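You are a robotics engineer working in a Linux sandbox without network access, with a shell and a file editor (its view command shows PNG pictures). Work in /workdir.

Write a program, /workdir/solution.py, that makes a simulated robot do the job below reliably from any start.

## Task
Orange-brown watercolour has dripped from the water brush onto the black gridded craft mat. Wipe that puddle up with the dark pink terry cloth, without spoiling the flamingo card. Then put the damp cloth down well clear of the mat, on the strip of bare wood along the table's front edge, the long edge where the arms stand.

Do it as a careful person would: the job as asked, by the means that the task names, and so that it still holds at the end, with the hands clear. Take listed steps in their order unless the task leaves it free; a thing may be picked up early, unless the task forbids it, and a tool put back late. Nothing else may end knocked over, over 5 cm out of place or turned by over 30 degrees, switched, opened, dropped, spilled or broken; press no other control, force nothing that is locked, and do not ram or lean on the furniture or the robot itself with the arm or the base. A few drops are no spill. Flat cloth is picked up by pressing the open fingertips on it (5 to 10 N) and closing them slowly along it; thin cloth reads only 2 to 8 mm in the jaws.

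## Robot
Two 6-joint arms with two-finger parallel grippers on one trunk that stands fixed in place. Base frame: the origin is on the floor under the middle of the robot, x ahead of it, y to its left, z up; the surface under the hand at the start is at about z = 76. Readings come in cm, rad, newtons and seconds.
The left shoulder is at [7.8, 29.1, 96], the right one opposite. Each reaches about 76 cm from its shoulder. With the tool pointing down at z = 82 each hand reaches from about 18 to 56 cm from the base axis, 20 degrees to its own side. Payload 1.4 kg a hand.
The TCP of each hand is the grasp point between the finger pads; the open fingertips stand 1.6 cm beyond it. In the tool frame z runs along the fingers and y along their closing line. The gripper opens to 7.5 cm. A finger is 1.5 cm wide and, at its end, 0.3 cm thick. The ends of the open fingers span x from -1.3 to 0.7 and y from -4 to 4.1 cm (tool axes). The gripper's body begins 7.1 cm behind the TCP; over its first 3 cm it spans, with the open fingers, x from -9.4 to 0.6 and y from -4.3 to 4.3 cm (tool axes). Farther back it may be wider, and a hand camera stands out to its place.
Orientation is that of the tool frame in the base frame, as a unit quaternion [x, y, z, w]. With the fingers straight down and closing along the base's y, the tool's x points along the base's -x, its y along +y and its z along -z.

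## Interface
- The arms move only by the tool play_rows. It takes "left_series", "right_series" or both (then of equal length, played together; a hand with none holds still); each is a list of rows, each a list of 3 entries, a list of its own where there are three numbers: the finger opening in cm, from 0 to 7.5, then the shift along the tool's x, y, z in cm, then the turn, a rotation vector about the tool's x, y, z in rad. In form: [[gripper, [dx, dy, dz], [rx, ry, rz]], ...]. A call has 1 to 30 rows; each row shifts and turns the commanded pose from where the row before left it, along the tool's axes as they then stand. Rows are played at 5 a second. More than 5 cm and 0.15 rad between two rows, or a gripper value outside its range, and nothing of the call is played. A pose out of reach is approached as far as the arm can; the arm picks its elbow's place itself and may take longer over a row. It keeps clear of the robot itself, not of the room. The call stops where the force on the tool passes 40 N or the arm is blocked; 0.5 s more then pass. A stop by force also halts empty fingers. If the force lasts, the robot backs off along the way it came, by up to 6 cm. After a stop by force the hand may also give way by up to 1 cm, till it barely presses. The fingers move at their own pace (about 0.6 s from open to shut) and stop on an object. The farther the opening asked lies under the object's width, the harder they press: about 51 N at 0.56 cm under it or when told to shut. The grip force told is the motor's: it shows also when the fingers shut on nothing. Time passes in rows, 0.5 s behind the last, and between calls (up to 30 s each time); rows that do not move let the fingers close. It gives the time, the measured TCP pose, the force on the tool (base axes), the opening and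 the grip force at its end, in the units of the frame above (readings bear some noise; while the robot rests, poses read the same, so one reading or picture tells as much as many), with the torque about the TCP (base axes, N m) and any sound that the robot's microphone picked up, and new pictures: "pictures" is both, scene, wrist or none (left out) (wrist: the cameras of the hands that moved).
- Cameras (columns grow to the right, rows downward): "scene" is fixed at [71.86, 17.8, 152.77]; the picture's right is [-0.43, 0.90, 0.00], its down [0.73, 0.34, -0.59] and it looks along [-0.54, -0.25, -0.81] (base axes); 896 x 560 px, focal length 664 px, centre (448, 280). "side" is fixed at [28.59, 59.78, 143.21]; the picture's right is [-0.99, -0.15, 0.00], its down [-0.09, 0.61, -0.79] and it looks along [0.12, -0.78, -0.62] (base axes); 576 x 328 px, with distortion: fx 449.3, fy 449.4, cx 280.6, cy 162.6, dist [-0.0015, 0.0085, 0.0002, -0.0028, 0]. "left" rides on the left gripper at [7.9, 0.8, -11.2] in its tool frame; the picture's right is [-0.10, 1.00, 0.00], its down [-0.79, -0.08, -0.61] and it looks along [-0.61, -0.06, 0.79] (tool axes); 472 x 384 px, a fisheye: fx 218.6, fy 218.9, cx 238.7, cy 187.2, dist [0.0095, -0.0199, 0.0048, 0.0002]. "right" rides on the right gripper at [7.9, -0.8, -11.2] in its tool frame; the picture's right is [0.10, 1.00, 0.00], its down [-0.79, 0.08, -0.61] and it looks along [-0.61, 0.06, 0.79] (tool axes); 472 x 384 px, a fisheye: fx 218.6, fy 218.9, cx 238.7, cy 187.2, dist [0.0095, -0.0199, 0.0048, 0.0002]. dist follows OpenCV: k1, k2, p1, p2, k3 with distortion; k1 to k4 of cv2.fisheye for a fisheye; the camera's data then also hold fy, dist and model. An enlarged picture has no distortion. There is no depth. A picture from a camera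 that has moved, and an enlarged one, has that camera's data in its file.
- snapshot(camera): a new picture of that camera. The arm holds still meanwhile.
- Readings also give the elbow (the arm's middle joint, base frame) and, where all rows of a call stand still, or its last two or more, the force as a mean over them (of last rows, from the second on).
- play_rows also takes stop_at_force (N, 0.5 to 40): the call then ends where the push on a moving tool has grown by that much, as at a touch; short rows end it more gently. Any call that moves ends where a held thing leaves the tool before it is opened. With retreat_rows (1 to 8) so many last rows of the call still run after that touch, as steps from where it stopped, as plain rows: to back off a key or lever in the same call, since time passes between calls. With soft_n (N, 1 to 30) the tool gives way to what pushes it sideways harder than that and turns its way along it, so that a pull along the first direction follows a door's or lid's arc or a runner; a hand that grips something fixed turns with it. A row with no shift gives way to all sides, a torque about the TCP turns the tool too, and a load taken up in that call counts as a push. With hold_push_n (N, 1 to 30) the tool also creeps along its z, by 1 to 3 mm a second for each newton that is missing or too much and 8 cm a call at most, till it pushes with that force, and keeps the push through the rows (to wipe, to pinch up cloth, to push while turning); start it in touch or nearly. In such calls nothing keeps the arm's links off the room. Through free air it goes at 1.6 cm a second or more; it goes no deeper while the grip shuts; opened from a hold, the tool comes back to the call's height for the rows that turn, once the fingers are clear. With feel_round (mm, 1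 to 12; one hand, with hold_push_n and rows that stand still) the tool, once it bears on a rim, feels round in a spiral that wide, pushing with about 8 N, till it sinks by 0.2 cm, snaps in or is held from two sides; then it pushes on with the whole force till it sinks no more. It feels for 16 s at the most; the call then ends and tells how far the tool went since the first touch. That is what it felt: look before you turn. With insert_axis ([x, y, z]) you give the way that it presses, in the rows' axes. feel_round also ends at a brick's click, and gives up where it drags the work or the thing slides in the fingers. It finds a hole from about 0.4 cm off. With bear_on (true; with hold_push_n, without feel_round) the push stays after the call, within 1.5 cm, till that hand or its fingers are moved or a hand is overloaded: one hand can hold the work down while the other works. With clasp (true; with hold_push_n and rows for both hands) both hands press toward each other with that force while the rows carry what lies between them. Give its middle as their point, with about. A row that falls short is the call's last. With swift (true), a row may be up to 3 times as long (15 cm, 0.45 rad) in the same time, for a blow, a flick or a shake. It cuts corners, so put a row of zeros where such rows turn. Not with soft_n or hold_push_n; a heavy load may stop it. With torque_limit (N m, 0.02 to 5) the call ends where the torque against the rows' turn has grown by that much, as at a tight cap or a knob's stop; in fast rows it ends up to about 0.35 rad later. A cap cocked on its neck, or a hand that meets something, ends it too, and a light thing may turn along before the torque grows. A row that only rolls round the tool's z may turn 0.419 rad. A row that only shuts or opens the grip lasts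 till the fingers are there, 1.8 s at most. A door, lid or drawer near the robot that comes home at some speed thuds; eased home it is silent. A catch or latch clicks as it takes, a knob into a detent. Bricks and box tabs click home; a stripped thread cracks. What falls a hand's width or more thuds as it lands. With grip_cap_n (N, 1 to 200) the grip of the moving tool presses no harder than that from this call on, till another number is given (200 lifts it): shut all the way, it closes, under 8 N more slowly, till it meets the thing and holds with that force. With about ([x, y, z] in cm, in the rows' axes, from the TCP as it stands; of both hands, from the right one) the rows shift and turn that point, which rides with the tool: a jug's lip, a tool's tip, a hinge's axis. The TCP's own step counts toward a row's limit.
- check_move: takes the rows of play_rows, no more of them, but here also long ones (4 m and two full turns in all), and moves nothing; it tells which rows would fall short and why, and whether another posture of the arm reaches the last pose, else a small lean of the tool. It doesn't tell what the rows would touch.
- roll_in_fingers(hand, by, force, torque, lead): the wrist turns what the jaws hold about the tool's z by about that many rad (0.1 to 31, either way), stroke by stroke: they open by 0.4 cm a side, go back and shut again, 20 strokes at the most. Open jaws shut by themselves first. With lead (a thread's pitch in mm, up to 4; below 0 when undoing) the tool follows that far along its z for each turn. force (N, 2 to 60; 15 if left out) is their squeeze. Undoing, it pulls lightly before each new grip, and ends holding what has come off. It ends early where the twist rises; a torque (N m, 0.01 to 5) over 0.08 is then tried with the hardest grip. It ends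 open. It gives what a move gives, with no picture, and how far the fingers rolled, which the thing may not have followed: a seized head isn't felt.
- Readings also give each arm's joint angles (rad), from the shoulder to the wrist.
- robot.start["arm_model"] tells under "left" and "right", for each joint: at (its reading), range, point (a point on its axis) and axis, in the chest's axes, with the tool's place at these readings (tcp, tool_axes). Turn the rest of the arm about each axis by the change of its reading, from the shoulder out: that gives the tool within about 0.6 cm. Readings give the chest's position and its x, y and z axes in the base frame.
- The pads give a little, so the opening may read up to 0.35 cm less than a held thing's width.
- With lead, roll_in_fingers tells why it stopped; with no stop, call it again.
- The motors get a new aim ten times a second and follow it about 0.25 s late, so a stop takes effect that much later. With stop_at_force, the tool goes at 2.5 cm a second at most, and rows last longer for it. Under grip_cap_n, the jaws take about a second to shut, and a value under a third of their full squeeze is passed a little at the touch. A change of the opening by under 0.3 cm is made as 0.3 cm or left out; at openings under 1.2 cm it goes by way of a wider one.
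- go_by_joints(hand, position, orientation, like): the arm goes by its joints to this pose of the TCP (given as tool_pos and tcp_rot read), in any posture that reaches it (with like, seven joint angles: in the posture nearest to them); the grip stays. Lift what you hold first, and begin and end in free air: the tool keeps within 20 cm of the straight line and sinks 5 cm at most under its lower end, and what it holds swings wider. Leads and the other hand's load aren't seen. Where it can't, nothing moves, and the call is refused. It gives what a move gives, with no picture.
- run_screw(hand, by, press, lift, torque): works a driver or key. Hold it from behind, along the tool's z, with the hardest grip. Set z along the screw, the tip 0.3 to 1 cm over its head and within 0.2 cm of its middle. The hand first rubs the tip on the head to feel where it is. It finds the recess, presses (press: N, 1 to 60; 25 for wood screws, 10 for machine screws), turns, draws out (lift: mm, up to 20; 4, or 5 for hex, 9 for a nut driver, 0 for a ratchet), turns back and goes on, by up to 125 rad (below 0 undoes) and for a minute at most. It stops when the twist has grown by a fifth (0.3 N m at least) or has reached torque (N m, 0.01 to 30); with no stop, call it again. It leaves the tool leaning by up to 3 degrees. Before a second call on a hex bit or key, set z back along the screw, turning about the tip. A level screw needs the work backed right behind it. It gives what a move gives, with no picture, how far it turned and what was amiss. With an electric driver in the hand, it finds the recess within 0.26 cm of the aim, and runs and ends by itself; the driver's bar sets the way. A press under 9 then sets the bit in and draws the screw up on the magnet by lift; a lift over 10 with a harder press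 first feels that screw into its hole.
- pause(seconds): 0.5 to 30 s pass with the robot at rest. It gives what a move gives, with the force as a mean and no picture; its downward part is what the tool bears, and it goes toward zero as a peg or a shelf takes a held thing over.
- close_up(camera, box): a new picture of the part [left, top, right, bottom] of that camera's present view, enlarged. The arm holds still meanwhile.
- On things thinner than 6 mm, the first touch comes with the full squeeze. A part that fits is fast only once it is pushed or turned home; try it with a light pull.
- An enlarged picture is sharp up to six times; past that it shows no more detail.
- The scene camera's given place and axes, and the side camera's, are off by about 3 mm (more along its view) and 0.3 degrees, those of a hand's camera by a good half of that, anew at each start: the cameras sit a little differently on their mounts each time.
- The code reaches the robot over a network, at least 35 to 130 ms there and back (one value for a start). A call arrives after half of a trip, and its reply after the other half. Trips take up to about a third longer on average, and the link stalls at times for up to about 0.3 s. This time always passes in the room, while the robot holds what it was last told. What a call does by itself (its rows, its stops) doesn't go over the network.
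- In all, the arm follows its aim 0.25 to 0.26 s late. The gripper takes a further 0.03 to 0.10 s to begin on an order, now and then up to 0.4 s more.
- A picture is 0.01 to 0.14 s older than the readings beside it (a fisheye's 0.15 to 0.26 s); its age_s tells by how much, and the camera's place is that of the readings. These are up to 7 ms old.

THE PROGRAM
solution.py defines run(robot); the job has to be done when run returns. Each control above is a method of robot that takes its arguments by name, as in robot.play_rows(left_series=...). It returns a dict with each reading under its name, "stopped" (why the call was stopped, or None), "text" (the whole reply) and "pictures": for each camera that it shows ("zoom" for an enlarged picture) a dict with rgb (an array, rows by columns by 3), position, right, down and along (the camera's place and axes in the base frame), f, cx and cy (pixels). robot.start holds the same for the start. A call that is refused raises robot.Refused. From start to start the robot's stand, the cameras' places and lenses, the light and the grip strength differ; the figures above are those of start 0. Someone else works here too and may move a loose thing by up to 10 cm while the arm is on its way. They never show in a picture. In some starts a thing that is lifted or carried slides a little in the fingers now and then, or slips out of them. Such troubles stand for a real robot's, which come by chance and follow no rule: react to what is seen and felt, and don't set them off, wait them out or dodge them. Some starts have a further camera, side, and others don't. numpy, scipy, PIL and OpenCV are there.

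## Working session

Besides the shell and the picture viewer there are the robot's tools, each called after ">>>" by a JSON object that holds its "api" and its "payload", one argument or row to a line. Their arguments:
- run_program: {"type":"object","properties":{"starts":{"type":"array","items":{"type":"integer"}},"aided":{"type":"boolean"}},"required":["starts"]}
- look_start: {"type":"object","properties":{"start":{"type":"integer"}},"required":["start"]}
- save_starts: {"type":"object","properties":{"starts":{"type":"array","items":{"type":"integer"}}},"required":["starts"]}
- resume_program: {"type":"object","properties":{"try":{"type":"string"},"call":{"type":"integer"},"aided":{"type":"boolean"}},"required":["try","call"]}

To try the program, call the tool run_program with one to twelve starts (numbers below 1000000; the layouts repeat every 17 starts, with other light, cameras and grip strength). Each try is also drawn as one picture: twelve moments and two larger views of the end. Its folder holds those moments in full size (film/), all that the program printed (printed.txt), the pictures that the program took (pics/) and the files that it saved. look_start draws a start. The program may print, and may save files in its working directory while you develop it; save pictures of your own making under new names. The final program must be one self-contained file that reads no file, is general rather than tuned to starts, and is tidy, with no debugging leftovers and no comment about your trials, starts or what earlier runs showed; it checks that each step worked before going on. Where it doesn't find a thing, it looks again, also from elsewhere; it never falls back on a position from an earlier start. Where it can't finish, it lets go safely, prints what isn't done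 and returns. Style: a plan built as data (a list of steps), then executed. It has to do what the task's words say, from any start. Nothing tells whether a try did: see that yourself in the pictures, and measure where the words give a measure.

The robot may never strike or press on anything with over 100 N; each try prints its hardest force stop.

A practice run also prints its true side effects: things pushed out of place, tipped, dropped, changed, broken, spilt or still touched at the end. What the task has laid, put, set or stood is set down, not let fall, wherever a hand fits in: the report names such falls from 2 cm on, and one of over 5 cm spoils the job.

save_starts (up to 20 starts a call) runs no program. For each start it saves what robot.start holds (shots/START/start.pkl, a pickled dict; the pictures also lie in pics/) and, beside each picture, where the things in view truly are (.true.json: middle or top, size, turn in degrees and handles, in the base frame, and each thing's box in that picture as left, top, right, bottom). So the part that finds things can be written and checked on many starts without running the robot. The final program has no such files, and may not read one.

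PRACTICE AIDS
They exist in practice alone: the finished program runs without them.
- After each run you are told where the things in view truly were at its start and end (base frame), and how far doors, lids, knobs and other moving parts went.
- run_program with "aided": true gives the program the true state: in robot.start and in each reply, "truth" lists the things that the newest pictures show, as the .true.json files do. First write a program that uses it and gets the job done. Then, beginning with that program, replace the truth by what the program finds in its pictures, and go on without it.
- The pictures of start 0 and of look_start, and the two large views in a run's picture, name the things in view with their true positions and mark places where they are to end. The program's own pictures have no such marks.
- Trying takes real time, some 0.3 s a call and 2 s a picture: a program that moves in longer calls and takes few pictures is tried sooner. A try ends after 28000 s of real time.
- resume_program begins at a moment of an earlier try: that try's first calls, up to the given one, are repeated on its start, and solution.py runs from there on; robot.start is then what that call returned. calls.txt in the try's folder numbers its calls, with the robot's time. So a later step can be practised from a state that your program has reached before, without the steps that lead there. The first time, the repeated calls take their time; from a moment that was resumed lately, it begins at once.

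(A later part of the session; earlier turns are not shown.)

```bash
cd /workdir; ls; ls runs; cat w/mk.sh; cat w/p1_head.py
```

```text
pics
runs
shots
solution.py
start0
w
002_start3
003_start3
004_start3
005_start8
006_start17
006_start18
006_start19
006_start20
006_start21
006_start22
006_start23
006_start24
007_start17
007_start18
007_start19
#!/bin/bash
cd /workdir/w; cat p1_head.py p2_body.py "$@" > ../solution.py; cat p1_head.py p2_body.py > sol.py
"""Wipe the watercolour off the craft mat with the terry cloth, then lay the cloth on the bare wood.

Lengths are in cm and angles in degrees, in the robot's base frame.
"""
from collections import namedtuple

import cv2
import numpy as np
from scipy import ndimage
from scipy.optimize import least_squares
from scipy.spatial.transform import Rotation

# The table.
TABLE_Z = 76.0
MAT_Z = 76.5
CLOTH_Z = 77.3

# The robot.
SIDES = {"right": -1, "left": 1}
ARM_FOOT = (6.0, 30.0, 96.0)            # the left arm's upright axis, at shoulder height
SHOULDER_OFFSET = 2.0
WRIST_IN_TOOL = (-4.3, 0.0, -16.7)
CAMERA_IN_TOOL = (7.9, 0.0, -11.2)
WRIST_LINK = 7.4
WRIST_GIVE = 0.2                        # outward slide of pressed fingertips per cm that they lie beyond the wrist
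RISING_LAG = 0.7                        # a hand that has moved up rests this far under its aim
MAX_STRETCH = 50.4                      # shoulder to wrist, with the elbow still a little bent
PLINTH_FRONT = 15.7                     # the arms' plinth overhangs the table up to this x
HAND_ROOM = 7.5                         # from the TCP to the plinth
OPEN = 7.5
UP = np.array([0.0, 0.0, 1.0])

# The work. Heights are the TCP's; a lookout is the left hand's place, heading and lean, mirrored for the right.
LOOKOUTS = [((26, 26, 110), -30, 32), ((36, 18, 108), -10, 35), ((24, 36, 106), 0, 15)]
TOUCH_Z = MAT_Z + 2.0
HOVER_Z = MAT_Z + 6.5
CARRY_Z = MAT_Z + 14.0
PINCH_PUSH, WIPE_PUSH, SET_DOWN_PUSH = 5, 3, 2
RELEASE_OPENING = 4.5
PAD_HALF_LENGTH, PAD_HALF_WIDTH = 13.0, 5.0
STROKE, SWEEP = 7.0, 2.0                # how far the strokes go along the lane and across it, to either side
LANE_MARGIN = 1.5
SOAK_SECONDS = 1.6
STAIN_WARMTH = 0.02
SPOT_FROM_MAT = 15.0                    # of the cloth's middle
CLEAR_OF_MAT = 4.0                      # of its nearest edge

# The map: a grid on the table, with x down its rows and y along its columns.
CELL = 0.25
GRID = np.stack(np.meshgrid(np.arange(PLINTH_FRONT + 1.3, 88, CELL), np.arange(-50, 50, CELL),
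                            indexing="ij"), axis=-1)


class CannotFinish(Exception):
    """The job can't be carried on."""


class ClothLost(Exception):
    """The cloth is not in the hand, though a step still needs it there."""


# ---------------------------------------------------------------- geometry

def direction(heading):
    return np.array([np.cos(np.radians(heading)), np.sin(np.radians(heading))])


def axis_gap(a, b):
    """The angle between two undirected lines."""
    return abs((a - b + 90) % 180 - 90)


def at_height(xy, z):
    xy = np.asarray(xy, float)[..., :2]
    return np.concatenate([xy, np.full(xy.shape[:-1] + (1,), z)], axis=-1)


def tool_rotation(heading, lean):
    """Fingers down, their tips swung toward the heading by lean, closing level across the heading."""
    return Rotation.from_euler("ZY", [heading, 180 - lean], degrees=True)


def arm_foot(hand):
    return np.array(ARM_FOOT) * [1, SIDES[hand], 1]


def arm_points(hand, position, rotation):
    """Shoulder, upper wrist, lower wrist and the arm's outward direction, for one or many TCP places."""
    lower = position + rotation.apply(WRIST_IN_TOOL)
    outward = (lower - arm_foot(hand)) * [1, 1, 0]
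    outward /= np.linalg.norm(outward, axis=-1, keepdims=True)
    fingers = rotation.apply(UP)
    link = outward * (outward @ fingers)[..., None] + UP * fingers[2]
    upper = lower - WRIST_LINK * link / np.linalg.norm(link, axis=-1, keepdims=True)
    return arm_foot(hand) + SHOULDER_OFFSET * outward, upper, lower, outward


def in_reach(hand, positions, rotation):
    """Whether the hand gets there without a stretched elbow or a wrung wrist, and clear of the plinth."""
    shoulder, upper, _, outward = arm_points(hand, positions, rotation)
    ahead = np.cross(rotation.apply([0, 1, 0]), UP)
    return ((np.linalg.norm(upper - shoulder, axis=-1) <= MAX_STRETCH) & (outward @ ahead > -0.1)
            & (positions[..., 0] > PLINTH_FRONT + HAND_ROOM - 0.5)
            & (positions[..., 0] + rotation.apply(CAMERA_IN_TOOL)[0] > PLINTH_FRONT + 4))


def least_lean(hand, positions, heading):
    """The least lean with which the hand reaches all these places, or None."""
    return next((lean for lean in range(16, 41, 2)
                 if in_reach(hand, np.array(positions), tool_rotation(heading, lean)).all()), None)


def arm_balls(hand, position, rotation, opening, elbow):
    """Balls (x, y, z, radius) that together cover the arm."""
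    def on_tool(*point):
        return position + rotation.apply(point)

    shoulder, upper, lower, outward = arm_points(hand, position, rotation)
    rods = [(shoulder - 10 * UP, shoulder, 5, 5), (shoulder, elbow, 5, 6), (elbow + 4 * UP, upper + 3 * UP, 7, 6),
            (upper, lower + 4 * outward, 5.5, 5), (lower, on_tool(-4.3, 0, -11), 4, 4),
            (on_tool(-3, 0, -15), on_tool(9, 0, -12.5), 1.5, 2.5)]
    for x in (-1.0, -4.5, -8.0):
        rods.append((on_tool(x, -5, -8), on_tool(x, 5, -8), 2.2, 2.2))
        for side in (-1, 1):
            rods.append((on_tool(-0.3, side * opening / 2, 1), on_tool(x, side * (opening / 2 + 1), -5.5), 1.3, 2.2))
    return np.vstack([np.linspace([*a, ra], [*b, rb], 10) for a, b, ra, rb in rods])


# ---------------------------------------------------------------- masks on the map

def disc(radius):
    size = 2 * round(radius / CELL) + 1
    return cv2.getStructuringElement(cv2.MORPH_ELLIPSE, (size, size))


def grow(mask, radius):
    return cv2.dilate(mask.astype(np.uint8), disc(radius)) > 0


def shrink(mask, radius):
    return cv2.erode(mask.astype(np.uint8), disc(radius)) > 0


def despeckle(mask, radius):
    return grow(shrink(mask, radius), radius)


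def area(mask):
    return mask.sum() * CELL ** 2


def largest_patch(mask):
    labels, count = ndimage.label(mask)
    return labels == 1 + np.argmax(np.bincount(labels.ravel())[1:]) if count else mask


def patches_over(mask, least_area):
    labels, _ = ndimage.label(mask)
    return mask & (np.bincount(labels.ravel())[labels] * CELL ** 2 >= least_area)


def distance_to(mask):
    return cv2.distanceTransform((~mask).astype(np.uint8), cv2.DIST_L2, 5) * CELL


def value_at(field, points):
    cells = (np.asarray(points) - GRID[0, 0]) / CELL
    return ndimage.map_coordinates(field, np.moveaxis(cells, -1, 0), order=1, mode="nearest")


def long_axis(mask):
    """The middle of a patch and the heading of its length."""
    points = GRID[mask]
    x, y = np.linalg.eigh(np.cov(points.T))[1][:, 1]
    return points.mean(axis=0), np.degrees(np.arctan2(y, x))


def best_span(values, scores):
    """The interval of values whose scores have the largest sum."""
    start = values.min()
    total = np.r_[0, np.cumsum(np.bincount(np.round((values - start) / CELL).astype(int), scores))]
    end = np.argmax(total - np.minimum.accumulate(total))
    return start + CELL * (np.array([np.argmin(total[:end + 1]), end]) - 0.5)


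def best_rectangle(score):
    """The mask of the rectangle, at any heading, over which the score has the largest sum."""
    def fit(heading, stride):
        scores = score[::stride, ::stride]
        sides = [GRID[::stride, ::stride] @ direction(heading + turn) for turn in (0, 90)]
        bands = [np.ones(scores.shape, bool), abs(sides[1] - np.median(sides[1][scores > 0])) < 15]
        for i in (0, 1, 0, 1):
            low, high = best_span(sides[i][bands[1 - i]], scores[bands[1 - i]])
            bands[i] = (sides[i] >= low - 0.1) & (sides[i] <= max(high, low + 1))
        return bands[0] & bands[1]

    if not (score[::3, ::3] > 0).any():
        return score > 0
    return fit(max(range(-45, 45), key=lambda heading: score[::3, ::3][fit(heading, 3)].sum()), 1)


# ---------------------------------------------------------------- colours

WOOD_RGB = np.array([200.0, 166.0, 120.0])      # every picture is balanced so that the table has this colour


def tints(rgb):
    """Brightness, warmth (red over blue) and redness (red over green)."""
    red, green, blue = np.moveaxis(rgb, -1, 0)
    total = red + green + blue + 15
    return total / 3, (red - blue) / total, (red - green) / total


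def is_cloth(rgb):
    _, warmth, redness = tints(rgb)
    return (redness > 0.25) & (redness > warmth - 0.03)


def is_wood(rgb):
    brightness, warmth, redness = tints(rgb)
    return (brightness > 50) & (warmth > 0.08) & (warmth < 0.3) & (redness > 0.01) & (redness < 0.7 * warmth)


def is_mat(rgb):
    brightness, warmth, redness = tints(rgb)
    grey = (brightness > 5) & (brightness < 130) & (warmth < 0.09) & (abs(redness) < 0.15)
    return grey & (brightness < np.median(brightness[grey]) + 28) if grey.any() else grey


def is_paint(rgb):
    _, warmth, redness = tints(rgb)
    return (warmth > 0.15) & (redness > 0.2 * warmth) & (redness < 0.75 * warmth)


# ---------------------------------------------------------------- pictures

def project(picture, points):
    """The columns and rows at which these points show, and their distances from the camera."""
    offset = points - picture["position"]
    x, y, z = (offset @ picture[axis] for axis in ("right", "down", "along"))
    k = picture.get("dist")
    if picture.get("model") == "fisheye":
        radius = np.hypot(x, y) + 1e-9
        angle = np.arctan2(radius, z)
        scale = angle * np.polyval([*k[::-1], 1], np.minimum(angle, 1.5) ** 2) / radius
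        a, b = x * scale, y * scale
    else:
        a, b = np.clip([x, y] / np.maximum(z, 1e-3), -3, 3)
        if k is not None:
            r2 = a * a + b * b
            scale = 1 + r2 * (k[0] + r2 * (k[1] + r2 * k[4]))
            a, b = (a * scale + 2 * k[2] * a * b + k[3] * (r2 + 2 * a * a),
                    b * scale + 2 * k[3] * a * b + k[2] * (r2 + 2 * b * b))
    return (picture["f"] * a + picture["cx"], picture.get("fy", picture["f"]) * b + picture["cy"],
            np.linalg.norm(offset, axis=-1))


def free_pixels(picture, balls):
    """1 where the picture shows the room, 0 where it shows the robot or the lens's dark rim."""
    free = np.ones(picture["rgb"].shape[:2], np.uint8)
    if picture.get("model") == "fisheye":
        rows, columns = np.indices(free.shape)
        free[np.hypot(columns - picture["cx"], rows - picture["cy"]) > picture["f"]] = 0
    for column, row, distance, radius in zip(*project(picture, balls[:, :3]), balls[:, 3]):
        if distance > radius + 3:
            cv2.circle(free, (int(column), int(row)), int(1.1 * picture["f"] * radius / distance) + 3, 0, -1)
    return free


def from_above(picture, image, z):
    """An image in this picture's pixels, redrawn on the map as if all that it shows lay at height z."""
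    columns, rows, _ = project(picture, at_height(GRID, z))
    return cv2.remap(image, columns.astype(np.float32), rows.astype(np.float32), cv2.INTER_LINEAR)


class View:
    """One picture laid onto the map: colours at the mat's height, the cloth, and the cells seen."""

    def __init__(self, picture, balls):
        self.picture = picture
        self.free = free_pixels(picture, balls)
        self.image = cv2.GaussianBlur(picture["rgb"].astype(np.float32), (0, 0), 0.7)
        self.redraw()
        wood = self.rgb[self.seen & is_wood(self.rgb)]
        if len(wood) > 500:
            self.image *= WOOD_RGB / np.median(wood, axis=0)
            self.redraw()

    def redraw(self):
        self.rgb = from_above(self.picture, self.image, MAT_Z)
        self.seen = shrink(from_above(self.picture, self.free, MAT_Z), 0.75)
        self.cloth = is_cloth(from_above(self.picture, self.image, CLOTH_Z)) & self.seen

    def align(self, rgb, seen):
        """Correct a hand camera's place, which is read some degrees off, so that it agrees with a map."""
        shared = shrink(self.seen & seen, 2.5)[::4, ::4]
        if shared.sum() < 600:
            return
        points = at_height(GRID[::4, ::4][shared], MAT_Z)

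        def shifted(change):
            turn = Rotation.from_rotvec(change[:3], degrees=True)
            axes = {axis: turn.apply(self.picture[axis]) for axis in ("right", "down", "along")}
            return {**self.picture, **axes, "position": self.picture["position"] + change[3:]}

        def mismatch(change, warmth, wanted):
            columns, rows, _ = project(shifted(change), points)
            found = ndimage.map_coordinates(warmth, [rows, columns], order=1, mode="nearest")
            return np.r_[found - wanted, 0.005 * change[:3], 0.03 * change[3:]]

        change = np.zeros(6)
        for blur in (5, 1.5):
            warmth, wanted = (cv2.GaussianBlur(tints(colours)[1].astype(float), (0, 0), blur)
                              for colours in (self.image, rgb))
            change = least_squares(mismatch, change, args=(warmth, wanted[::4, ::4][shared]),
                                   loss="soft_l1", f_scale=0.03, max_nfev=15, ftol=1e-4).x
        self.picture = shifted(change)
        self.image *= rgb[::4, ::4][shared].mean(axis=0) / self.rgb[::4, ::4][shared].mean(axis=0)
        self.redraw()


class Survey:
    """Several views joined into one map; each cell comes from the first view that sees it."""

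    def __init__(self, views):
        self.views = views
        self.rgb = np.zeros(GRID.shape[:2] + (3,), np.float32)
        self.seen = np.zeros(GRID.shape[:2], bool)
        pink = np.zeros_like(self.seen)
        for camera, view in views.items():
            if camera in SIDES:
                view.align(self.rgb, self.seen)
            fresh = view.seen & ~self.seen
            self.rgb[fresh] = view.rgb[fresh]
            pink |= view.cloth & fresh
            self.seen |= fresh
        self.cloth = ndimage.binary_fill_holes(largest_patch(despeckle(shrink(grow(pink, 0.5), 0.5), 0.5)))
        self.plain = cv2.medianBlur(self.rgb, 5)

    def cloth_moved_since(self, earlier):
        """Whether any camera shows the cloth elsewhere than it did."""
        for camera, view in self.views.items():
            old = earlier.views[camera]
            changed = (view.cloth ^ old.cloth) & view.seen & old.seen & grow(earlier.cloth, 10.0)
            if area(despeckle(changed, 0.5)) > 15:
                return True
        return False

    def find_mat(self):
        """The rectangle that holds the most black and the least wood."""
        score = (is_mat(self.plain) - 1.5 * is_wood(self.plain)) * self.seen
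        return best_rectangle(score)

    def find_puddle(self, mat):
        """The paint on the mat, with the glints on it."""
        inside = shrink(mat, 0.75) & self.seen & ~grow(is_cloth(self.plain), 0.5)
        paint = largest_patch(despeckle(is_paint(self.plain) & inside, 0.75))
        return largest_patch(grow(paint, 2.0) & inside & ~is_mat(self.plain))

    def find_things(self, mat):
        """Whatever lies on the mat or on the wood, the cloth aside, and the cells where that can be told."""
        known = shrink(self.seen, 0.5) & ~grow(despeckle(is_cloth(self.plain), 0.75), 1.0)
        bare = (is_mat(self.plain) & mat) | (is_wood(self.plain) & ~mat) | (grow(mat, 1.0) & ~shrink(mat, 0.5))
        return patches_over(despeckle(known & ~bare, 0.25), 3.0), known

    def find_stain(self, ground):
        """How much warmer in colour each cell of this bare ground is than most of it, and the cells seen."""
        ground = ground & shrink(self.seen, 0.75) & ~grow(is_cloth(self.plain), 1.5)
        warmth = cv2.GaussianBlur(tints(self.plain)[1], (0, 0), 1)
        return (warmth - np.percentile(warmth[ground], 40) if ground.any() else warmth) * ground, ground
```

```bash
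cd /workdir; cat w/p2_body.py; cat w/dbg.py
```

```text
# ---------------------------------------------------------------- the robot

class Arm:
    """One arm, with the pose and the finger opening that it was last told."""

    def __init__(self, rig, hand):
        self.rig, self.hand = rig, hand
        self.grip = min(self.opening, OPEN)
        self.trust_readings()

    @property
    def position(self):
        return np.array(self.rig.reading[self.hand + "_tool_pos"], float)

    @property
    def rotation(self):
        return Rotation.from_quat(self.rig.reading[self.hand + "_tcp_rot"])

    @property
    def opening(self):
        return self.rig.reading[self.hand + "_opening"]

    @property
    def holding(self):
        return self.grip == 0 and self.opening > 0.15

    def trust_readings(self):
        self.aim, self.aim_rotation = self.position, self.rotation

    def balls(self):
        elbow = np.array(self.rig.reading[self.hand + "_elbow"], float)
        return arm_balls(self.hand, self.position, self.rotation, self.opening, elbow)

    def rows(self, to=None, rotation=None, grip=None, speed=14.0, seconds=0.2):
        """Rows that go straight to this pose and opening; they become the arm's aim."""
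        to = self.aim if to is None else np.array(to, float)
        rotation = self.aim_rotation if rotation is None else rotation
        grip = self.grip if grip is None else grip
        shift, turn = to - self.aim, (self.aim_rotation.inv() * rotation).as_rotvec()
        count = int(np.ceil(5 * max(seconds, np.linalg.norm(shift) / speed, np.linalg.norm(turn) / 0.6)))
        rows = [[float(self.grip + (grip - self.grip) * ((i + 1) / count)),
                 (self.aim_rotation * Rotation.from_rotvec(turn * i / count)).inv().apply(shift / count).tolist(),
                 (turn / count).tolist()] for i in range(count)]
        rows[-1][0] = float(grip)
        self.aim, self.aim_rotation, self.grip = to, rotation, grip
        return rows

    def play(self, rows, push=None):
        """Play rows, pressing straight down with a push in newtons if one is given."""
        options = {}
        if push:
            options = {"hold_push_n": push, "insert_axis": self.aim_rotation.inv().apply(-UP).tolist()}
        return self.rig.play({self.hand: rows}, **options)

    def move(self, to, rotation=None, speed=14.0):
        """Go through free air, and see that the hand gets there."""
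        rotation = self.aim_rotation if rotation is None else rotation
        held = self.holding
        for _ in range(2):
            ran = self.play(self.rows(to, rotation, speed=speed))
            arrived = ran and np.linalg.norm(self.position - to) < 3.0
            if not arrived:
                self.trust_readings()
            if held and not self.holding:
                raise ClothLost
            if arrived:
                return
        raise CannotFinish(f"the {self.hand} hand does not get to {np.round(to)}")

    def rise(self):
        """Come off the table. Pressing has sunk the aim by an unknown depth, so it is read anew in the air."""
        for _ in range(3):
            inward = (arm_foot(self.hand) - self.position) * [1, 1, 0]
            far = np.linalg.norm(inward) > 45
            self.play(self.rows(self.aim + 8 * UP + 0.02 * far * inward, speed=10))
            self.trust_readings()
            if self.position[2] > MAT_Z + 4:
                break
        self.aim = self.aim + RISING_LAG * UP


class Rig:
    """The two arms and the cameras."""

    def __init__(self, robot):
        self.robot, self.reading = robot, robot.start
        self.arms = {hand: Arm(self, hand) for hand in SIDES}
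        self.cameras = [name for name in ("scene", "side", *SIDES) if name in robot.start["pictures"]]

    def play(self, rows, **options):
        """Play rows of one hand or both; False if they were cut short."""
        for first in range(0, max(map(len, rows.values())), 30):
            series = {hand + "_series": part[first:first + 30] for hand, part in rows.items()}
            self.reading = self.robot.play_rows(**series, **options)
            if self.reading["stopped"]:
                return False
        return True

    def go_to_lookout(self, lookout):
        """Raise the empty hands out of the fixed cameras' way, with their own cameras on the table."""
        (x, y, z), heading, lean = lookout
        goals = {hand: (np.array([x, side * y, z]), tool_rotation(side * heading, lean))
                 for hand, side in SIDES.items() if not self.arms[hand].holding}
        rows = {hand: self.arms[hand].rows(*goal, grip=OPEN, speed=20) for hand, goal in goals.items()
                if np.linalg.norm(self.arms[hand].position - goal[0]) > 2.5}
        if rows:
            count = max(map(len, rows.values()))
            still = [OPEN, [0, 0, 0], [0, 0, 0]]
            self.play({hand: part + [still] * (count - len(part)) for hand, part in rows.items()})
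            for hand in rows:
                self.arms[hand].trust_readings()

    def balls(self):
        return np.vstack([arm.balls() for arm in self.arms.values()])

    def picture(self, camera):
        return self.robot.snapshot(camera=camera)["pictures"][camera]

    def survey(self, without=None):
        return Survey({name: View(self.picture(name), self.balls()) for name in self.cameras if name != without})

    def close_view(self, picture, camera, region):
        """An enlarged view of a region of the map, or None if the picture doesn't hold it."""
        columns, rows, _ = project(picture, at_height(GRID[region], MAT_Z))
        height, width = picture["rgb"].shape[:2]
        box = np.clip([columns.min(), rows.min(), columns.max(), rows.max()], 0, [width, height] * 2).astype(int)
        if (box[2:] - box[:2]).min() < 20:
            return None
        return View(self.robot.close_up(camera=camera, box=box.tolist())["pictures"]["zoom"], self.balls())


# ---------------------------------------------------------------- choices

Pinch = namedtuple("Pinch", "hand place heading lean")
Lane = namedtuple("Lane", "middle heading lean along across")
Spot = namedtuple("Spot", "place heading lean")


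def choose_pinch(cloth, things):
    """Where to pinch: in the middle and across the width, which gathers the cloth into a long, narrow pad."""
    middle, axis = long_axis(cloth)
    places = GRID[::2, ::2][cloth[::2, ::2]]
    depth, free = distance_to(~cloth), distance_to(things)
    off_middle = abs((places - middle) @ direction(axis + 90)) + 0.6 * abs((places - middle) @ direction(axis))
    best_cost, best = np.inf, None
    for heading in range(-120, 121, 5):
        tips = [places + side * OPEN / 2 * direction(heading + 90) for side in (-1, 1)]
        cost = off_middle + 0.15 * off_middle ** 2 + 0.06 * axis_gap(heading, axis)
        cost += sum(3 * np.maximum(0, 1.2 - value_at(depth, tip)) + 4 * (value_at(free, tip) < 1) for tip in tips)
        for hand in SIDES:
            for lean in range(12, 45, 4):
                rotation = tool_rotation(heading, lean)
                total = cost + 0.03 * lean + 0.4 * max(0, lean - 36)
                total[~in_reach(hand, at_height(places, HOVER_Z), rotation)] = np.inf
                if total.min() < best_cost:
                    best_cost, best = total.min(), Pinch(hand, places[np.argmin(total)], heading, lean)
    return best


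def choose_lane(hand, paint, mat, things):
    """The line through the paint along which the pad has most room, and how far the strokes go."""
    middle = GRID[paint].mean(axis=0)
    offsets = GRID[things] - middle
    on_mat = distance_to(~mat)
    best_score, best = -np.inf, None
    for heading in range(-90, 91, 3):
        ahead, left = direction(heading), direction(heading + 90)
        steps = np.arange(-STROKE, STROKE + 0.1, 0.5)
        steps = steps[value_at(on_mat, middle + steps[:, None] * ahead) > 1.0]
        if len(steps) < 2:
            continue
        along = np.array([steps.min(), steps.max()])
        beside = offsets[abs(offsets @ ahead - along.mean()) < np.ptp(along) / 2 + PAD_HALF_LENGTH] @ left
        room = np.array([beside[beside < 0].max(initial=-12), beside[beside >= 0].min(initial=12)])
        play = room + (PAD_HALF_WIDTH + LANE_MARGIN) * np.array([1, -1])
        across = np.clip([-SWEEP, SWEEP], *play) if play[0] < play[1] else np.full(2, play.mean())
        corners = [middle + a * ahead + b * left for a in along for b in across]
        lean = least_lean(hand, [*at_height(corners, MAT_Z + 5), at_height(middle, CARRY_Z)], heading)
        if lean is not None:
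            score = np.ptp(room) / 2 - 0.5 * abs(room.mean()) - 0.02 * lean - 0.02 * abs(heading)
            if score > best_score:
                best_score, best = score, Lane(middle, heading, lean, along, across)
    return best


def choose_spot(hand, mat, wood):
    """Where the cloth can lie lengthwise on the bare wood between the arms' plinth and the mat."""
    mat_middle, axis = long_axis(mat)
    heading = -SIDES[hand] * 90 + (axis % 180 - 90)
    from_mat, room = distance_to(mat), distance_to(~wood)
    places = GRID[::2, ::4].reshape(-1, 2)
    places = places[(places[:, 0] > PLINTH_FRONT + HAND_ROOM) & (places[:, 0] < GRID[mat][:, 0].min())]
    spine = places[:, None] + np.linspace(-1, 1, 7)[:, None] * (PAD_HALF_LENGTH - 3) * direction(heading)
    cost = (abs(value_at(from_mat, spine).min(axis=1) - SPOT_FROM_MAT) + 0.05 * abs(places[:, 1] - mat_middle[1])
            + 2 * np.maximum(0, 9 - value_at(room, spine).min(axis=1)))
    for place in places[np.argsort(cost)[:300]]:
        lean = least_lean(hand, [at_height(place, CARRY_Z), at_height(place, TOUCH_Z)], heading)
        if lean is not None:
            return Spot(place, heading, lean)
    return None


# ---------------------------------------------------------------- the job

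class Job:
    """What is known of the table, and the steps of the job with their checks."""

    def __init__(self, robot):
        self.rig = Rig(robot)
        self.arm = None
        self.latest = None
        self.mat, self.puddle, self.paint, self.things, self.wood = np.zeros((5,) + GRID.shape[:2], bool)

    def look(self, without=None):
        """Survey the table and bring what is known of the things on it up to date."""
        self.latest = self.rig.survey(without)
        if self.mat.any():
            self.note_things()
        return self.latest

    def note_things(self):
        things, known = self.latest.find_things(self.mat)
        self.things = np.where(known, things, self.things) & ~grow(self.puddle, 2.0)
        self.wood = (self.wood | known) & ~self.mat & ~self.things

    def search(self, found):
        """Survey from one lookout after another until one shows what is sought."""
        for lookout in LOOKOUTS:
            self.rig.go_to_lookout(lookout)
            if found(self.look()):
                return True
        return False

    def find_cloth(self):
        if not self.search(lambda survey: area(survey.cloth) > 60):
            raise CannotFinish("the cloth is nowhere to be seen")
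        return self.latest.cloth

    def find_puddle(self):
        def found(survey):
            mat = survey.find_mat()
            puddle = survey.find_puddle(mat)
            if area(mat) < 600 or area(puddle) < 3:
                return False
            self.mat, self.puddle, self.paint = mat, puddle, puddle
            self.note_things()
            return True

        self.search(found)

    def puddle_is_found(self):
        return self.puddle.any()

    def pick_up(self):
        pinch = choose_pinch(self.find_cloth(), self.things)
        if pinch is None:
            raise CannotFinish("the cloth is out of reach")
        self.arm = arm = self.rig.arms[pinch.hand]
        before = self.latest
        arm.move(at_height(pinch.place, HOVER_Z), tool_rotation(pinch.heading, pinch.lean), speed=18)
        if self.look(without=arm.hand).cloth_moved_since(before):
            print("The cloth has been moved; looking again.")
            arm.rise()
            return
        arm.play(arm.rows(at_height(pinch.place, TOUCH_Z), speed=6))
        _, wrist, _, outward = arm_points(arm.hand, arm.aim, arm.aim_rotation)
        give = WRIST_GIVE * ((arm.aim - wrist) @ outward) * outward
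        arm.play(arm.rows(arm.aim - 0.5 * give, seconds=1.6) + arm.rows(arm.aim - 0.5 * give, grip=0, seconds=3.0)
                 + arm.rows(seconds=0.8), push=PINCH_PUSH)
        arm.rise()
        if arm.holding:
            lifted = at_height(arm.aim, CARRY_Z)
            for _ in range(8):
                if not in_reach(arm.hand, lifted, arm.aim_rotation):
                    lifted = lifted - outward
            arm.move(lifted, speed=8)

    def cloth_is_held(self):
        return self.arm is not None and self.arm.holding

    def wipe(self):
        arm = self.arm
        self.look(without=arm.hand)
        lane = choose_lane(arm.hand, self.paint, self.mat, self.things)
        if lane is None:
            raise CannotFinish("the puddle is out of reach")
        ahead, left = at_height(direction(lane.heading), 0), at_height(direction(lane.heading + 90), 0)
        middle = at_height(lane.middle, TOUCH_Z)
        (back, forth), (right_line, left_line), centre_line = lane.along, lane.across, lane.across.mean()

        arm.move(at_height(middle + centre_line * left, CARRY_Z), tool_rotation(lane.heading, lane.lean))
        arm.play(arm.rows(middle + centre_line * left + UP, speed=7) + arm.rows(seconds=SOAK_SECONDS))
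        arm.play(arm.rows(seconds=1.4), push=WIPE_PUSH)
        strokes = [(forth, centre_line), (back, right_line), (forth, right_line), (back, left_line),
                   (forth, left_line), (back, centre_line), (forth / 2, centre_line)]
        for end, line in strokes:
            if not arm.holding:
                break
            sideways = (line - (arm.position - middle) @ left) * left
            onward = (end - (arm.aim - middle) @ ahead) * ahead
            rows = arm.rows(arm.aim + sideways + 0.3 * onward, speed=6) + arm.rows(arm.aim + 0.7 * onward, speed=6)
            if not arm.play(rows, push=WIPE_PUSH):
                break
        arm.rise()
        if not arm.holding:
            raise ClothLost
        arm.move(at_height(middle + centre_line * left, CARRY_Z), tool_rotation(lane.heading, lane.lean), speed=10)
        self.carry_to_wood()

    def carry_to_wood(self):
        """Bring the cloth over its place, off the mat before it is turned, so that it passes over no card."""
        arm = self.arm
        spot = choose_spot(arm.hand, self.mat, self.wood)
        if spot is None:
            raise CannotFinish("no bare wood is in reach")
        off_mat = GRID[self.mat][:, 0].min() - 6
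        if arm.aim[0] > off_mat:
            arm.move([off_mat, arm.aim[1], CARRY_Z])
        if np.linalg.norm(arm.aim[:2] - spot.place) > 1.5:
            arm.move(at_height(spot.place, CARRY_Z), tool_rotation(spot.heading, spot.lean))

    def mat_is_clean(self):
        region = grow(self.puddle, 8.0)
        ground = region & shrink(self.mat, 1.25) & ~grow(self.things, 1.5)
        for camera in self.rig.cameras:
            view = None if camera == self.arm.hand else self.rig.close_view(self.rig.picture(camera), camera, region)
            if view is None:
                continue
            stain, seen = Survey({"close-up": view}).find_stain(ground)
            if area(seen & self.puddle) > 0.8 * area(self.puddle):
                left_over = patches_over(stain > STAIN_WARMTH, 2.0)
                if left_over.any():
                    self.paint = left_over
                return not left_over.any()
        return False

    def put_down(self):
        self.look(without=self.arm.hand)
        self.carry_to_wood()
        self.lay_down_here()

    def lay_down_here(self):
        arm = self.arm
        arm.play(arm.rows(at_height(arm.aim, TOUCH_Z), speed=7))
        arm.play(arm.rows(seconds=1.0), push=SET_DOWN_PUSH)
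        arm.play(arm.rows(arm.aim + UP, grip=RELEASE_OPENING, seconds=1.2) + arm.rows(seconds=0.4))
        arm.rise()
        arm.move(at_height(arm.aim, CARRY_Z + 2))

    def cloth_is_put_away(self):
        cloth = self.find_cloth()
        in_front = GRID[cloth][:, 0].max() < GRID[self.mat][:, 0].min()
        return in_front and distance_to(self.mat)[cloth].min() > CLEAR_OF_MAT

    def let_go(self):
        """Set down whatever is still held and take the hands away."""
        if self.cloth_is_held():
            self.lay_down_here()
        elif self.arm is not None and self.arm.position[2] < HOVER_Z:
            self.arm.rise()
        self.rig.go_to_lookout(LOOKOUTS[0])


# ---------------------------------------------------------------- the plan

Step = namedtuple("Step", "name action check tries needs vital")

PICK_UP = Step("pick up the cloth", Job.pick_up, Job.cloth_is_held, tries=7, needs=None, vital=True)
PLAN = [
    Step("find the puddle on the mat", Job.find_puddle, Job.puddle_is_found, tries=2, needs=None, vital=True),
    PICK_UP,
    Step("wipe up the puddle", Job.wipe, Job.mat_is_clean, tries=2, needs=PICK_UP, vital=False),
    Step("put the cloth on the bare wood", Job.put_down, Job.cloth_is_put_away, tries=3, needs=PICK_UP, vital=True),
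]


def carry_out(step, job):
    """Do a step until its check passes, first doing again the step that it needs where that no longer holds."""
    for _ in range(step.tries):
        if step.needs and not step.needs.check(job) and not carry_out(step.needs, job):
            raise CannotFinish(f"could not {step.needs.name}")
        try:
            step.action(job)
        except ClothLost:
            print("The cloth slipped out of the fingers.")
            continue
        if step.check(job):
            return True
    return False


def run(robot):
    job = Job(robot)
    undone = list(PLAN)
    try:
        for step in PLAN:
            if carry_out(step, job):
                undone.remove(step)
            elif step.vital:
                break
    except (CannotFinish, robot.Refused) as trouble:
        print("Stopped:", trouble)
    try:
        job.let_go()
    except (CannotFinish, robot.Refused) as trouble:
        print("The hands could not be taken clear:", trouble)
    print("Not done: " + "; ".join(step.name for step in undone) if undone else "Done.")


# ======== practice-only logging
import pickle
np.set_printoptions(precision=1, suppress=True, linewidth=200)
_run = run
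_log = open('log.txt', 'w')
def _say(*a): print(*a, file=_log, flush=True)
def _wrap(name):
    f = globals()[name]
    def g(*a):
        r = f(*a); _say(name, r); return r
    globals()[name] = g
for _n in ('choose_pinch', 'choose_lane', 'choose_spot'): _wrap(_n)
_fs = Survey.find_stain
def _fs2(self, ground):
    w, g = _fs(self, ground)
    _say('stain max %.3f' % w.max(), [float(round(area(w > t), 1)) for t in (.01, .02, .03, .05, .1)], 'seen', area(g))
    return w, g
Survey.find_stain = _fs2
_nt = Job.note_things; _maps = []
def _nt2(self):
    _nt(self); im = np.clip(self.latest.rgb, 0, 255).astype('u1').copy()
    for m, c in ((self.mat, (0, 255, 255)), (self.paint, (255, 255, 0)), (self.latest.cloth, (0, 255, 0)), (self.things, (0, 0, 255))):
        cv2.drawContours(im, cv2.findContours(m.astype('u1'), cv2.RETR_LIST, cv2.CHAIN_APPROX_NONE)[0], -1, c, 1)
    cv2.putText(im, '%.0f' % self.rig.reading['t'], (4, 18), 0, .6, (255, 0, 0), 2)
    _maps.append(im); ims = _maps + [im * 0] * (-len(_maps) % 4)
    cv2.imwrite('maps.jpg', np.vstack([np.hstack(ims[i:i + 4]) for i in range(0, len(ims), 4)])[:, :, ::-1])
Job.note_things = _nt2
class _Spy:
    def __init__(s, robot): s._r = robot
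    def __getattr__(s, n): return getattr(s._r, n)
    def play_rows(s, **k):
        h = 'right' if 'right_series' in k else 'left'
        r = s._r.play_rows(**k, **({'pictures': 'scene'} if 'truth' in s._r.start else {}))
        extra = [l for l in r['text'].split('\n') if not l.startswith(('left', 'right', 'chest', 't:'))]
        _say(f"{r['t']:.1f} {h[0]} n={len(k[h+'_series'])} push={k.get('hold_push_n')} pos={r[h+'_tool_pos']} F={r[h+'_wrist_force']} op={r[h+'_opening']} gf={r[h+'_grasp_force']}", r['stopped'] or '', str(extra)[:200] if extra else '')
        for t in r.get('truth') or []:
            if t['name'] == 'terry cloth':
                c = np.array(t['corners'] + t['own_corners']); _say('      cloth', t['centre'], 'lo', c.min(0), 'hi', c.max(0), t['lies_open']); break
        return r
def run(robot): _run(_Spy(robot))
```

```bash
cd /workdir; ls runs/007_start18 runs/007_start18/pics | head -120; cat runs/007_start18/log.txt
```

```text
runs/007_start18:
calls.txt
film
film.png
log.txt
maps.jpg
pics
printed.txt
solution.py

runs/007_start18/pics:
000_left.json
000_left.png
000_right.json
000_right.png
000_scene.json
000_scene.png
000_side.json
000_side.png
001_scene.json
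001_scene.png
002_scene.json
002_scene.png
003_side.json
003_side.png
004_right.json
004_right.png
005_left.json
005_left.png
006_scene.json
006_scene.png
007_side.json
007_side.png
008_right.json
008_right.png
009_left.json
009_left.png
010_scene.json
010_scene.png
011_scene.json
011_scene.png
012_side.json
012_side.png
013_left.json
013_left.png
014_scene.json
014_scene.png
015_scene.json
015_scene.png
016_scene.json
016_scene.png
017_scene.json
017_scene.png
018_scene.json
018_scene.png
019_side.json
019_side.png
020_left.json
020_left.png
021_scene.json
021_scene.png
022_scene.json
022_scene.png
023_scene.json
023_scene.png
024_scene.json
024_scene.png
025_scene.json
025_scene.png
026_scene.json
026_scene.png
027_scene.json
027_scene.png
028_scene.json
028_scene.png
029_scene.json
029_scene.png
030_scene.json
030_scene.png
031_scene.json
031_scene.png
032_scene.json
032_scene.png
033_scene.json
033_scene.png
034_scene.json
034_scene.png
035_scene.json
035_scene.png
036_zoom.json
036_zoom.png
037_scene.json
037_scene.png
038_side.json
038_side.png
039_left.json
039_left.png
040_scene.json
040_scene.png
041_scene.json
041_scene.png
042_scene.json
042_scene.png
043_scene.json
043_scene.png
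044_scene.json
044_scene.png
045_scene.json
045_scene.png
046_scene.json
046_scene.png
047_scene.json
047_scene.png
048_scene.json
048_scene.png
049_scene.json
049_scene.png
050_scene.json
050_scene.png
051_scene.json
2.0 r n=7 push=None pos=[26.21, -25.88, 109.84] F=[2.2, 2.1, 1.4] op=7.51 gf=0.0  
      cloth [54.4, -6.8, 77.2] lo [ 48.2 -20.4  76.8] hi [61.6  3.4 78.1] 0.52
choose_pinch Pinch(hand='right', place=array([54.5, -6.5]), heading=85, lean=24)
7.0 r n=13 push=None pos=[54.34, -6.63, 83.78] F=[-14.8, -5.2, -0.9] op=7.51 gf=0.0  
      cloth [54.4, -6.8, 77.2] lo [ 48.2 -20.4  76.8] hi [61.6  3.4 78.1] 0.52
8.9 r n=4 push=None pos=[54.49, -6.4, 79.74] F=[-6.9, -3.3, 2.5] op=7.51 gf=0.0  
      cloth [54.4, -6.8, 77.2] lo [ 48.2 -20.4  76.8] hi [61.6  3.4 78.1] 0.52
20.7 r n=27 push=5 pos=[54.92, -5.68, 78.35] F=[-1.2, -0.3, 8.4] op=0.79 gf=23.3  
      cloth [55.5, -6.0, 77.4] lo [ 52.  -19.5  76.8] hi [62.5  3.5 77.7] 0.43
22.2 r n=5 push=None pos=[52.53, -7.04, 82.22] F=[-3.0, -1.3, -1.2] op=0.79 gf=22.5  
      cloth [53.2, -7.3, 78.8] lo [ 47.3 -19.8  76.8] hi [59.3  1.7 80. ] 0.35
23.8 r n=5 push=None pos=[51.56, -7.55, 89.56] F=[8.6, 3.3, -1.0] op=0.79 gf=22.6  
      cloth [51.5, -7.1, 84.6] lo [ 45.5 -14.9  78.2] hi [54.6  0.7 87.5] 0.22
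choose_lane Lane(middle=array([41.8, -2.5]), heading=-3, lean=16, along=array([-3.5,  7. ]), across=array([0.1, 0.1]))
27.5 r n=13 push=None pos=[41.66, -2.56, 90.02] F=[6.4, 4.4, 0.3] op=0.77 gf=21.8  
      cloth [41.3, -1.9, 84.6] lo [35.4 -6.2 78.4] hi [48.5  1.7 87.4] 0.21
31.2 r n=16 push=None pos=[42.12, -2.21, 80.36] F=[0.7, 0.6, 1.8] op=0.77 gf=22.1  
      cloth [41.2, -1.5, 77.9] lo [29.3 -5.4 76.5] hi [50.8  2.5 79.3] 0.34
33.2 r n=7 push=3 pos=[42.29, -2.1, 79.56] F=[-0.8, 0.4, 3.9] op=0.77 gf=22.3  
      cloth [41.3, -1.5, 77.7] lo [29.3 -5.2 76.4] hi [50.8  2.5 79.1] 0.34
35.2 r n=7 push=3 pos=[49.0, -2.57, 79.3] F=[-8.3, -3.4, 4.4] op=0.77 gf=22.0  
      cloth [47.7, -1.8, 77.8] lo [35.3 -5.5 76.7] hi [57.5  2.1 79.1] 0.34
37.8 r n=10 push=3 pos=[42.48, -1.4, 78.97] F=[7.3, 2.2, 6.5] op=0.77 gf=22.0  
      cloth [42.0, -1.0, 77.7] lo [29.8 -4.5 76.2] hi [52.5  3.3 79.3] 0.33
40.4 r n=10 push=3 pos=[49.2, -3.46, 79.05] F=[-7.1, -3.4, 5.9] op=0.77 gf=21.6  
      cloth [48.1, -2.8, 77.8] lo [35.6 -5.9 76.7] hi [58.2  1.1 79.2] 0.34
43.0 r n=10 push=3 pos=[42.43, -1.86, 78.94] F=[6.4, 1.6, 5.3] op=0.77 gf=22.2  
      cloth [41.9, -1.5, 77.7] lo [29.7 -5.  76.2] hi [52.4  2.6 79.3] 0.33
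45.5 r n=10 push=3 pos=[49.29, -3.48, 79.05] F=[-7.4, -2.6, 5.3] op=0.77 gf=22.3  
      cloth [48.1, -2.9, 77.8] lo [35.6 -6.1 76.7] hi [58.3  1.1 79.2] 0.34
48.1 r n=10 push=3 pos=[42.37, -1.87, 78.92] F=[7.0, 1.5, 6.6] op=0.77 gf=22.6  
      cloth [41.8, -1.5, 77.7] lo [29.5 -5.  76.2] hi [52.3  2.5 79.3] 0.33
50.1 r n=7 push=3 pos=[45.89, -2.99, 78.99] F=[-7.0, -2.1, 6.7] op=0.77 gf=22.2  
      cloth [44.7, -2.4, 77.7] lo [32.3 -5.5 76.4] hi [54.9  1.6 79.2] 0.33
51.7 r n=5 push=None pos=[44.04, -4.74, 83.75] F=[-2.7, -1.4, -4.2] op=0.77 gf=22.2  
      cloth [43.4, -3.5, 79.4] lo [32.  -7.7 76.3] hi [54.   1.5 81.5] 0.31
53.0 r n=4 push=None pos=[41.94, -2.79, 89.67] F=[-2.3, -2.5, -3.1] op=0.77 gf=22.0  
      cloth [42.2, -1.8, 84.5] lo [35.6 -5.9 78. ] hi [51.1  1.9 87.5] 0.22
choose_spot Spot(place=array([23.5,  3. ]), heading=np.float64(90.0), lean=16)
54.4 r n=4 push=None pos=[31.76, -2.54, 90.2] F=[4.6, 5.1, 0.7] op=0.77 gf=21.9  
      cloth [31.4, -1.5, 84.9] lo [23.8 -5.8 78.7] hi [39.5  2.6 88.3] 0.23
57.8 r n=14 push=None pos=[24.03, 2.79, 90.36] F=[-1.6, -3.5, -0.7] op=0.77 gf=21.5  
      cloth [23.2, 3.7, 84.8] lo [19.3 -2.3 78.4] hi [27.2 12.2 87.8] 0.21
stain max 0.046 [5.8, 3.4, 1.9, 0.0, 0.0] seen 164.9375
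choose_lane Lane(middle=array([42.6, -6.5]), heading=0, lean=16, along=array([-4.,  7.]), across=array([2.5, 2.5]))
62.0 r n=14 push=None pos=[42.6, -3.96, 90.79] F=[-6.9, -3.9, -0.9] op=0.77 gf=21.9  
      cloth [42.7, -2.9, 85.4] lo [36.4 -7.7 78.9] hi [51.8  0.6 87.9] 0.19
65.8 r n=16 push=None pos=[43.12, -3.79, 80.36] F=[-0.3, 0.5, 2.3] op=0.77 gf=21.3  
      cloth [42.5, -2.4, 78.0] lo [30.8 -5.5 76.6] hi [52.8  2.9 79. ] 0.32
67.7 r n=7 push=3 pos=[43.24, -3.71, 79.72] F=[-1.3, -0.9, 4.1] op=0.77 gf=21.7  
      cloth [42.5, -2.4, 77.8] lo [30.8 -5.5 76.6] hi [52.7  2.9 78.9] 0.32
69.7 r n=7 push=3 pos=[50.12, -3.94, 79.54] F=[-6.9, -3.1, 4.0] op=0.77 gf=20.9  
      cloth [49.0, -2.8, 77.8] lo [36.5 -5.4 76.7] hi [59.3  1.3 78.9] 0.33
72.3 r n=10 push=3 pos=[43.41, -2.86, 79.17] F=[5.8, 1.3, 7.3] op=0.77 gf=22.0  
      cloth [43.2, -2.4, 77.7] lo [30.7 -6.6 76.4] hi [54.5  1.9 79. ] 0.36
74.9 r n=10 push=3 pos=[50.37, -4.62, 79.26] F=[-8.0, -2.6, 5.6] op=0.77 gf=22.0  
      cloth [49.5, -3.9, 77.7] lo [36.9 -7.9 76.8] hi [60.7  0.6 79. ] 0.36
77.5 r n=10 push=3 pos=[43.34, -3.4, 79.15] F=[6.3, 1.2, 7.2] op=0.77 gf=21.9  
      cloth [43.1, -2.9, 77.7] lo [30.6 -7.1 76.4] hi [54.5  1.3 79. ] 0.36
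80.0 r n=10 push=3 pos=[50.39, -4.67, 79.3] F=[-9.2, -3.6, 5.7] op=0.77 gf=21.6  
      cloth [49.5, -4.0, 77.7] lo [36.9 -8.  76.8] hi [60.7  0.5 79. ] 0.36
82.6 r n=10 push=3 pos=[43.38, -3.33, 79.14] F=[5.2, 1.5, 6.7] op=0.77 gf=21.7  
      cloth [43.1, -2.9, 77.7] lo [30.6 -7.1 76.4] hi [54.5  1.4 79. ] 0.36
84.6 r n=7 push=3 pos=[46.94, -4.27, 79.18] F=[-9.3, -2.5, 7.3] op=0.77 gf=22.3  
      cloth [46.1, -3.6, 77.7] lo [33.5 -7.5 76.6] hi [57.3  1.  79. ] 0.36
86.2 r n=5 push=None pos=[45.24, -6.05, 83.92] F=[-0.4, 0.9, -3.1] op=0.77 gf=21.1  
      cloth [44.7, -4.7, 79.5] lo [33.5 -9.5 76.4] hi [55.4  0.9 81.2] 0.32
87.6 r n=4 push=None pos=[42.67, -4.32, 89.65] F=[1.7, 0.1, -2.5] op=0.77 gf=21.5  
      cloth [42.8, -3.3, 84.2] lo [35.9 -8.2 77.9] hi [52.1  0.9 87.1] 0.2
choose_spot Spot(place=array([23.5,  3. ]), heading=np.float64(90.0), lean=16)
89.0 r n=4 push=None pos=[31.73, -4.03, 90.11] F=[5.3, 4.5, 0.7] op=0.77 gf=21.0  
      cloth [31.4, -2.9, 84.7] lo [23.5 -7.9 78.3] hi [41.   1.5 87.3] 0.22
92.4 r n=14 push=None pos=[23.94, 2.76, 90.24] F=[-4.2, -7.0, -1.5] op=0.76 gf=21.6  
      cloth [23.2, 3.8, 84.6] lo [18.8 -2.3 78.1] hi [27.8 12.9 87.3] 0.19
stain max 0.007 [0.0, 0.0, 0.0, 0.0, 0.0] seen 199.0625
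choose_spot Spot(place=array([23.5,  3. ]), heading=np.float64(90.0), lean=16)
95.5 r n=9 push=None pos=[24.18, 3.24, 79.16] F=[0.0, 0.8, 4.5] op=0.76 gf=21.0  
      cloth [23.6, 3.7, 77.7] lo [19.3 -3.5 76.2] hi [26.8 13.8 78.9] 0.25
97.1 r n=5 push=2 pos=[24.18, 3.25, 79.11] F=[-0.8, -0.5, 4.9] op=0.76 gf=20.7  
      cloth [23.6, 3.7, 77.7] lo [19.3 -3.5 76.2] hi [26.8 13.8 79. ] 0.25
99.3 r n=8 push=None pos=[23.99, 3.26, 79.11] F=[0.7, -0.4, -0.3] op=4.54 gf=0.1  
      cloth [24.8, 3.8, 77.8] lo [19.9 -3.4 76.3] hi [27.8 13.7 78.8] 0.27
100.7 r n=4 push=None pos=[23.75, 2.85, 86.47] F=[0.2, 0.4, -1.9] op=4.54 gf=0.0  
      cloth [24.7, 3.6, 78.0] lo [19.9 -3.8 76.3] hi [28.1 13.8 78.1] 0.28
101.7 r n=2 push=None pos=[23.77, 2.77, 91.83] F=[0.9, -0.1, -3.0] op=4.54 gf=0.0  
      cloth [24.7, 3.6, 78.0] lo [19.9 -3.8 76.3] hi [28.1 13.8 78.1] 0.28
104.0 r n=9 push=None pos=[25.87, -26.06, 109.58] F=[-1.7, 1.5, -4.0] op=7.51 gf=0.1  
      cloth [24.7, 3.6, 78.0] lo [19.9 -3.8 76.3] hi [28.1 13.8 78.1] 0.28
```

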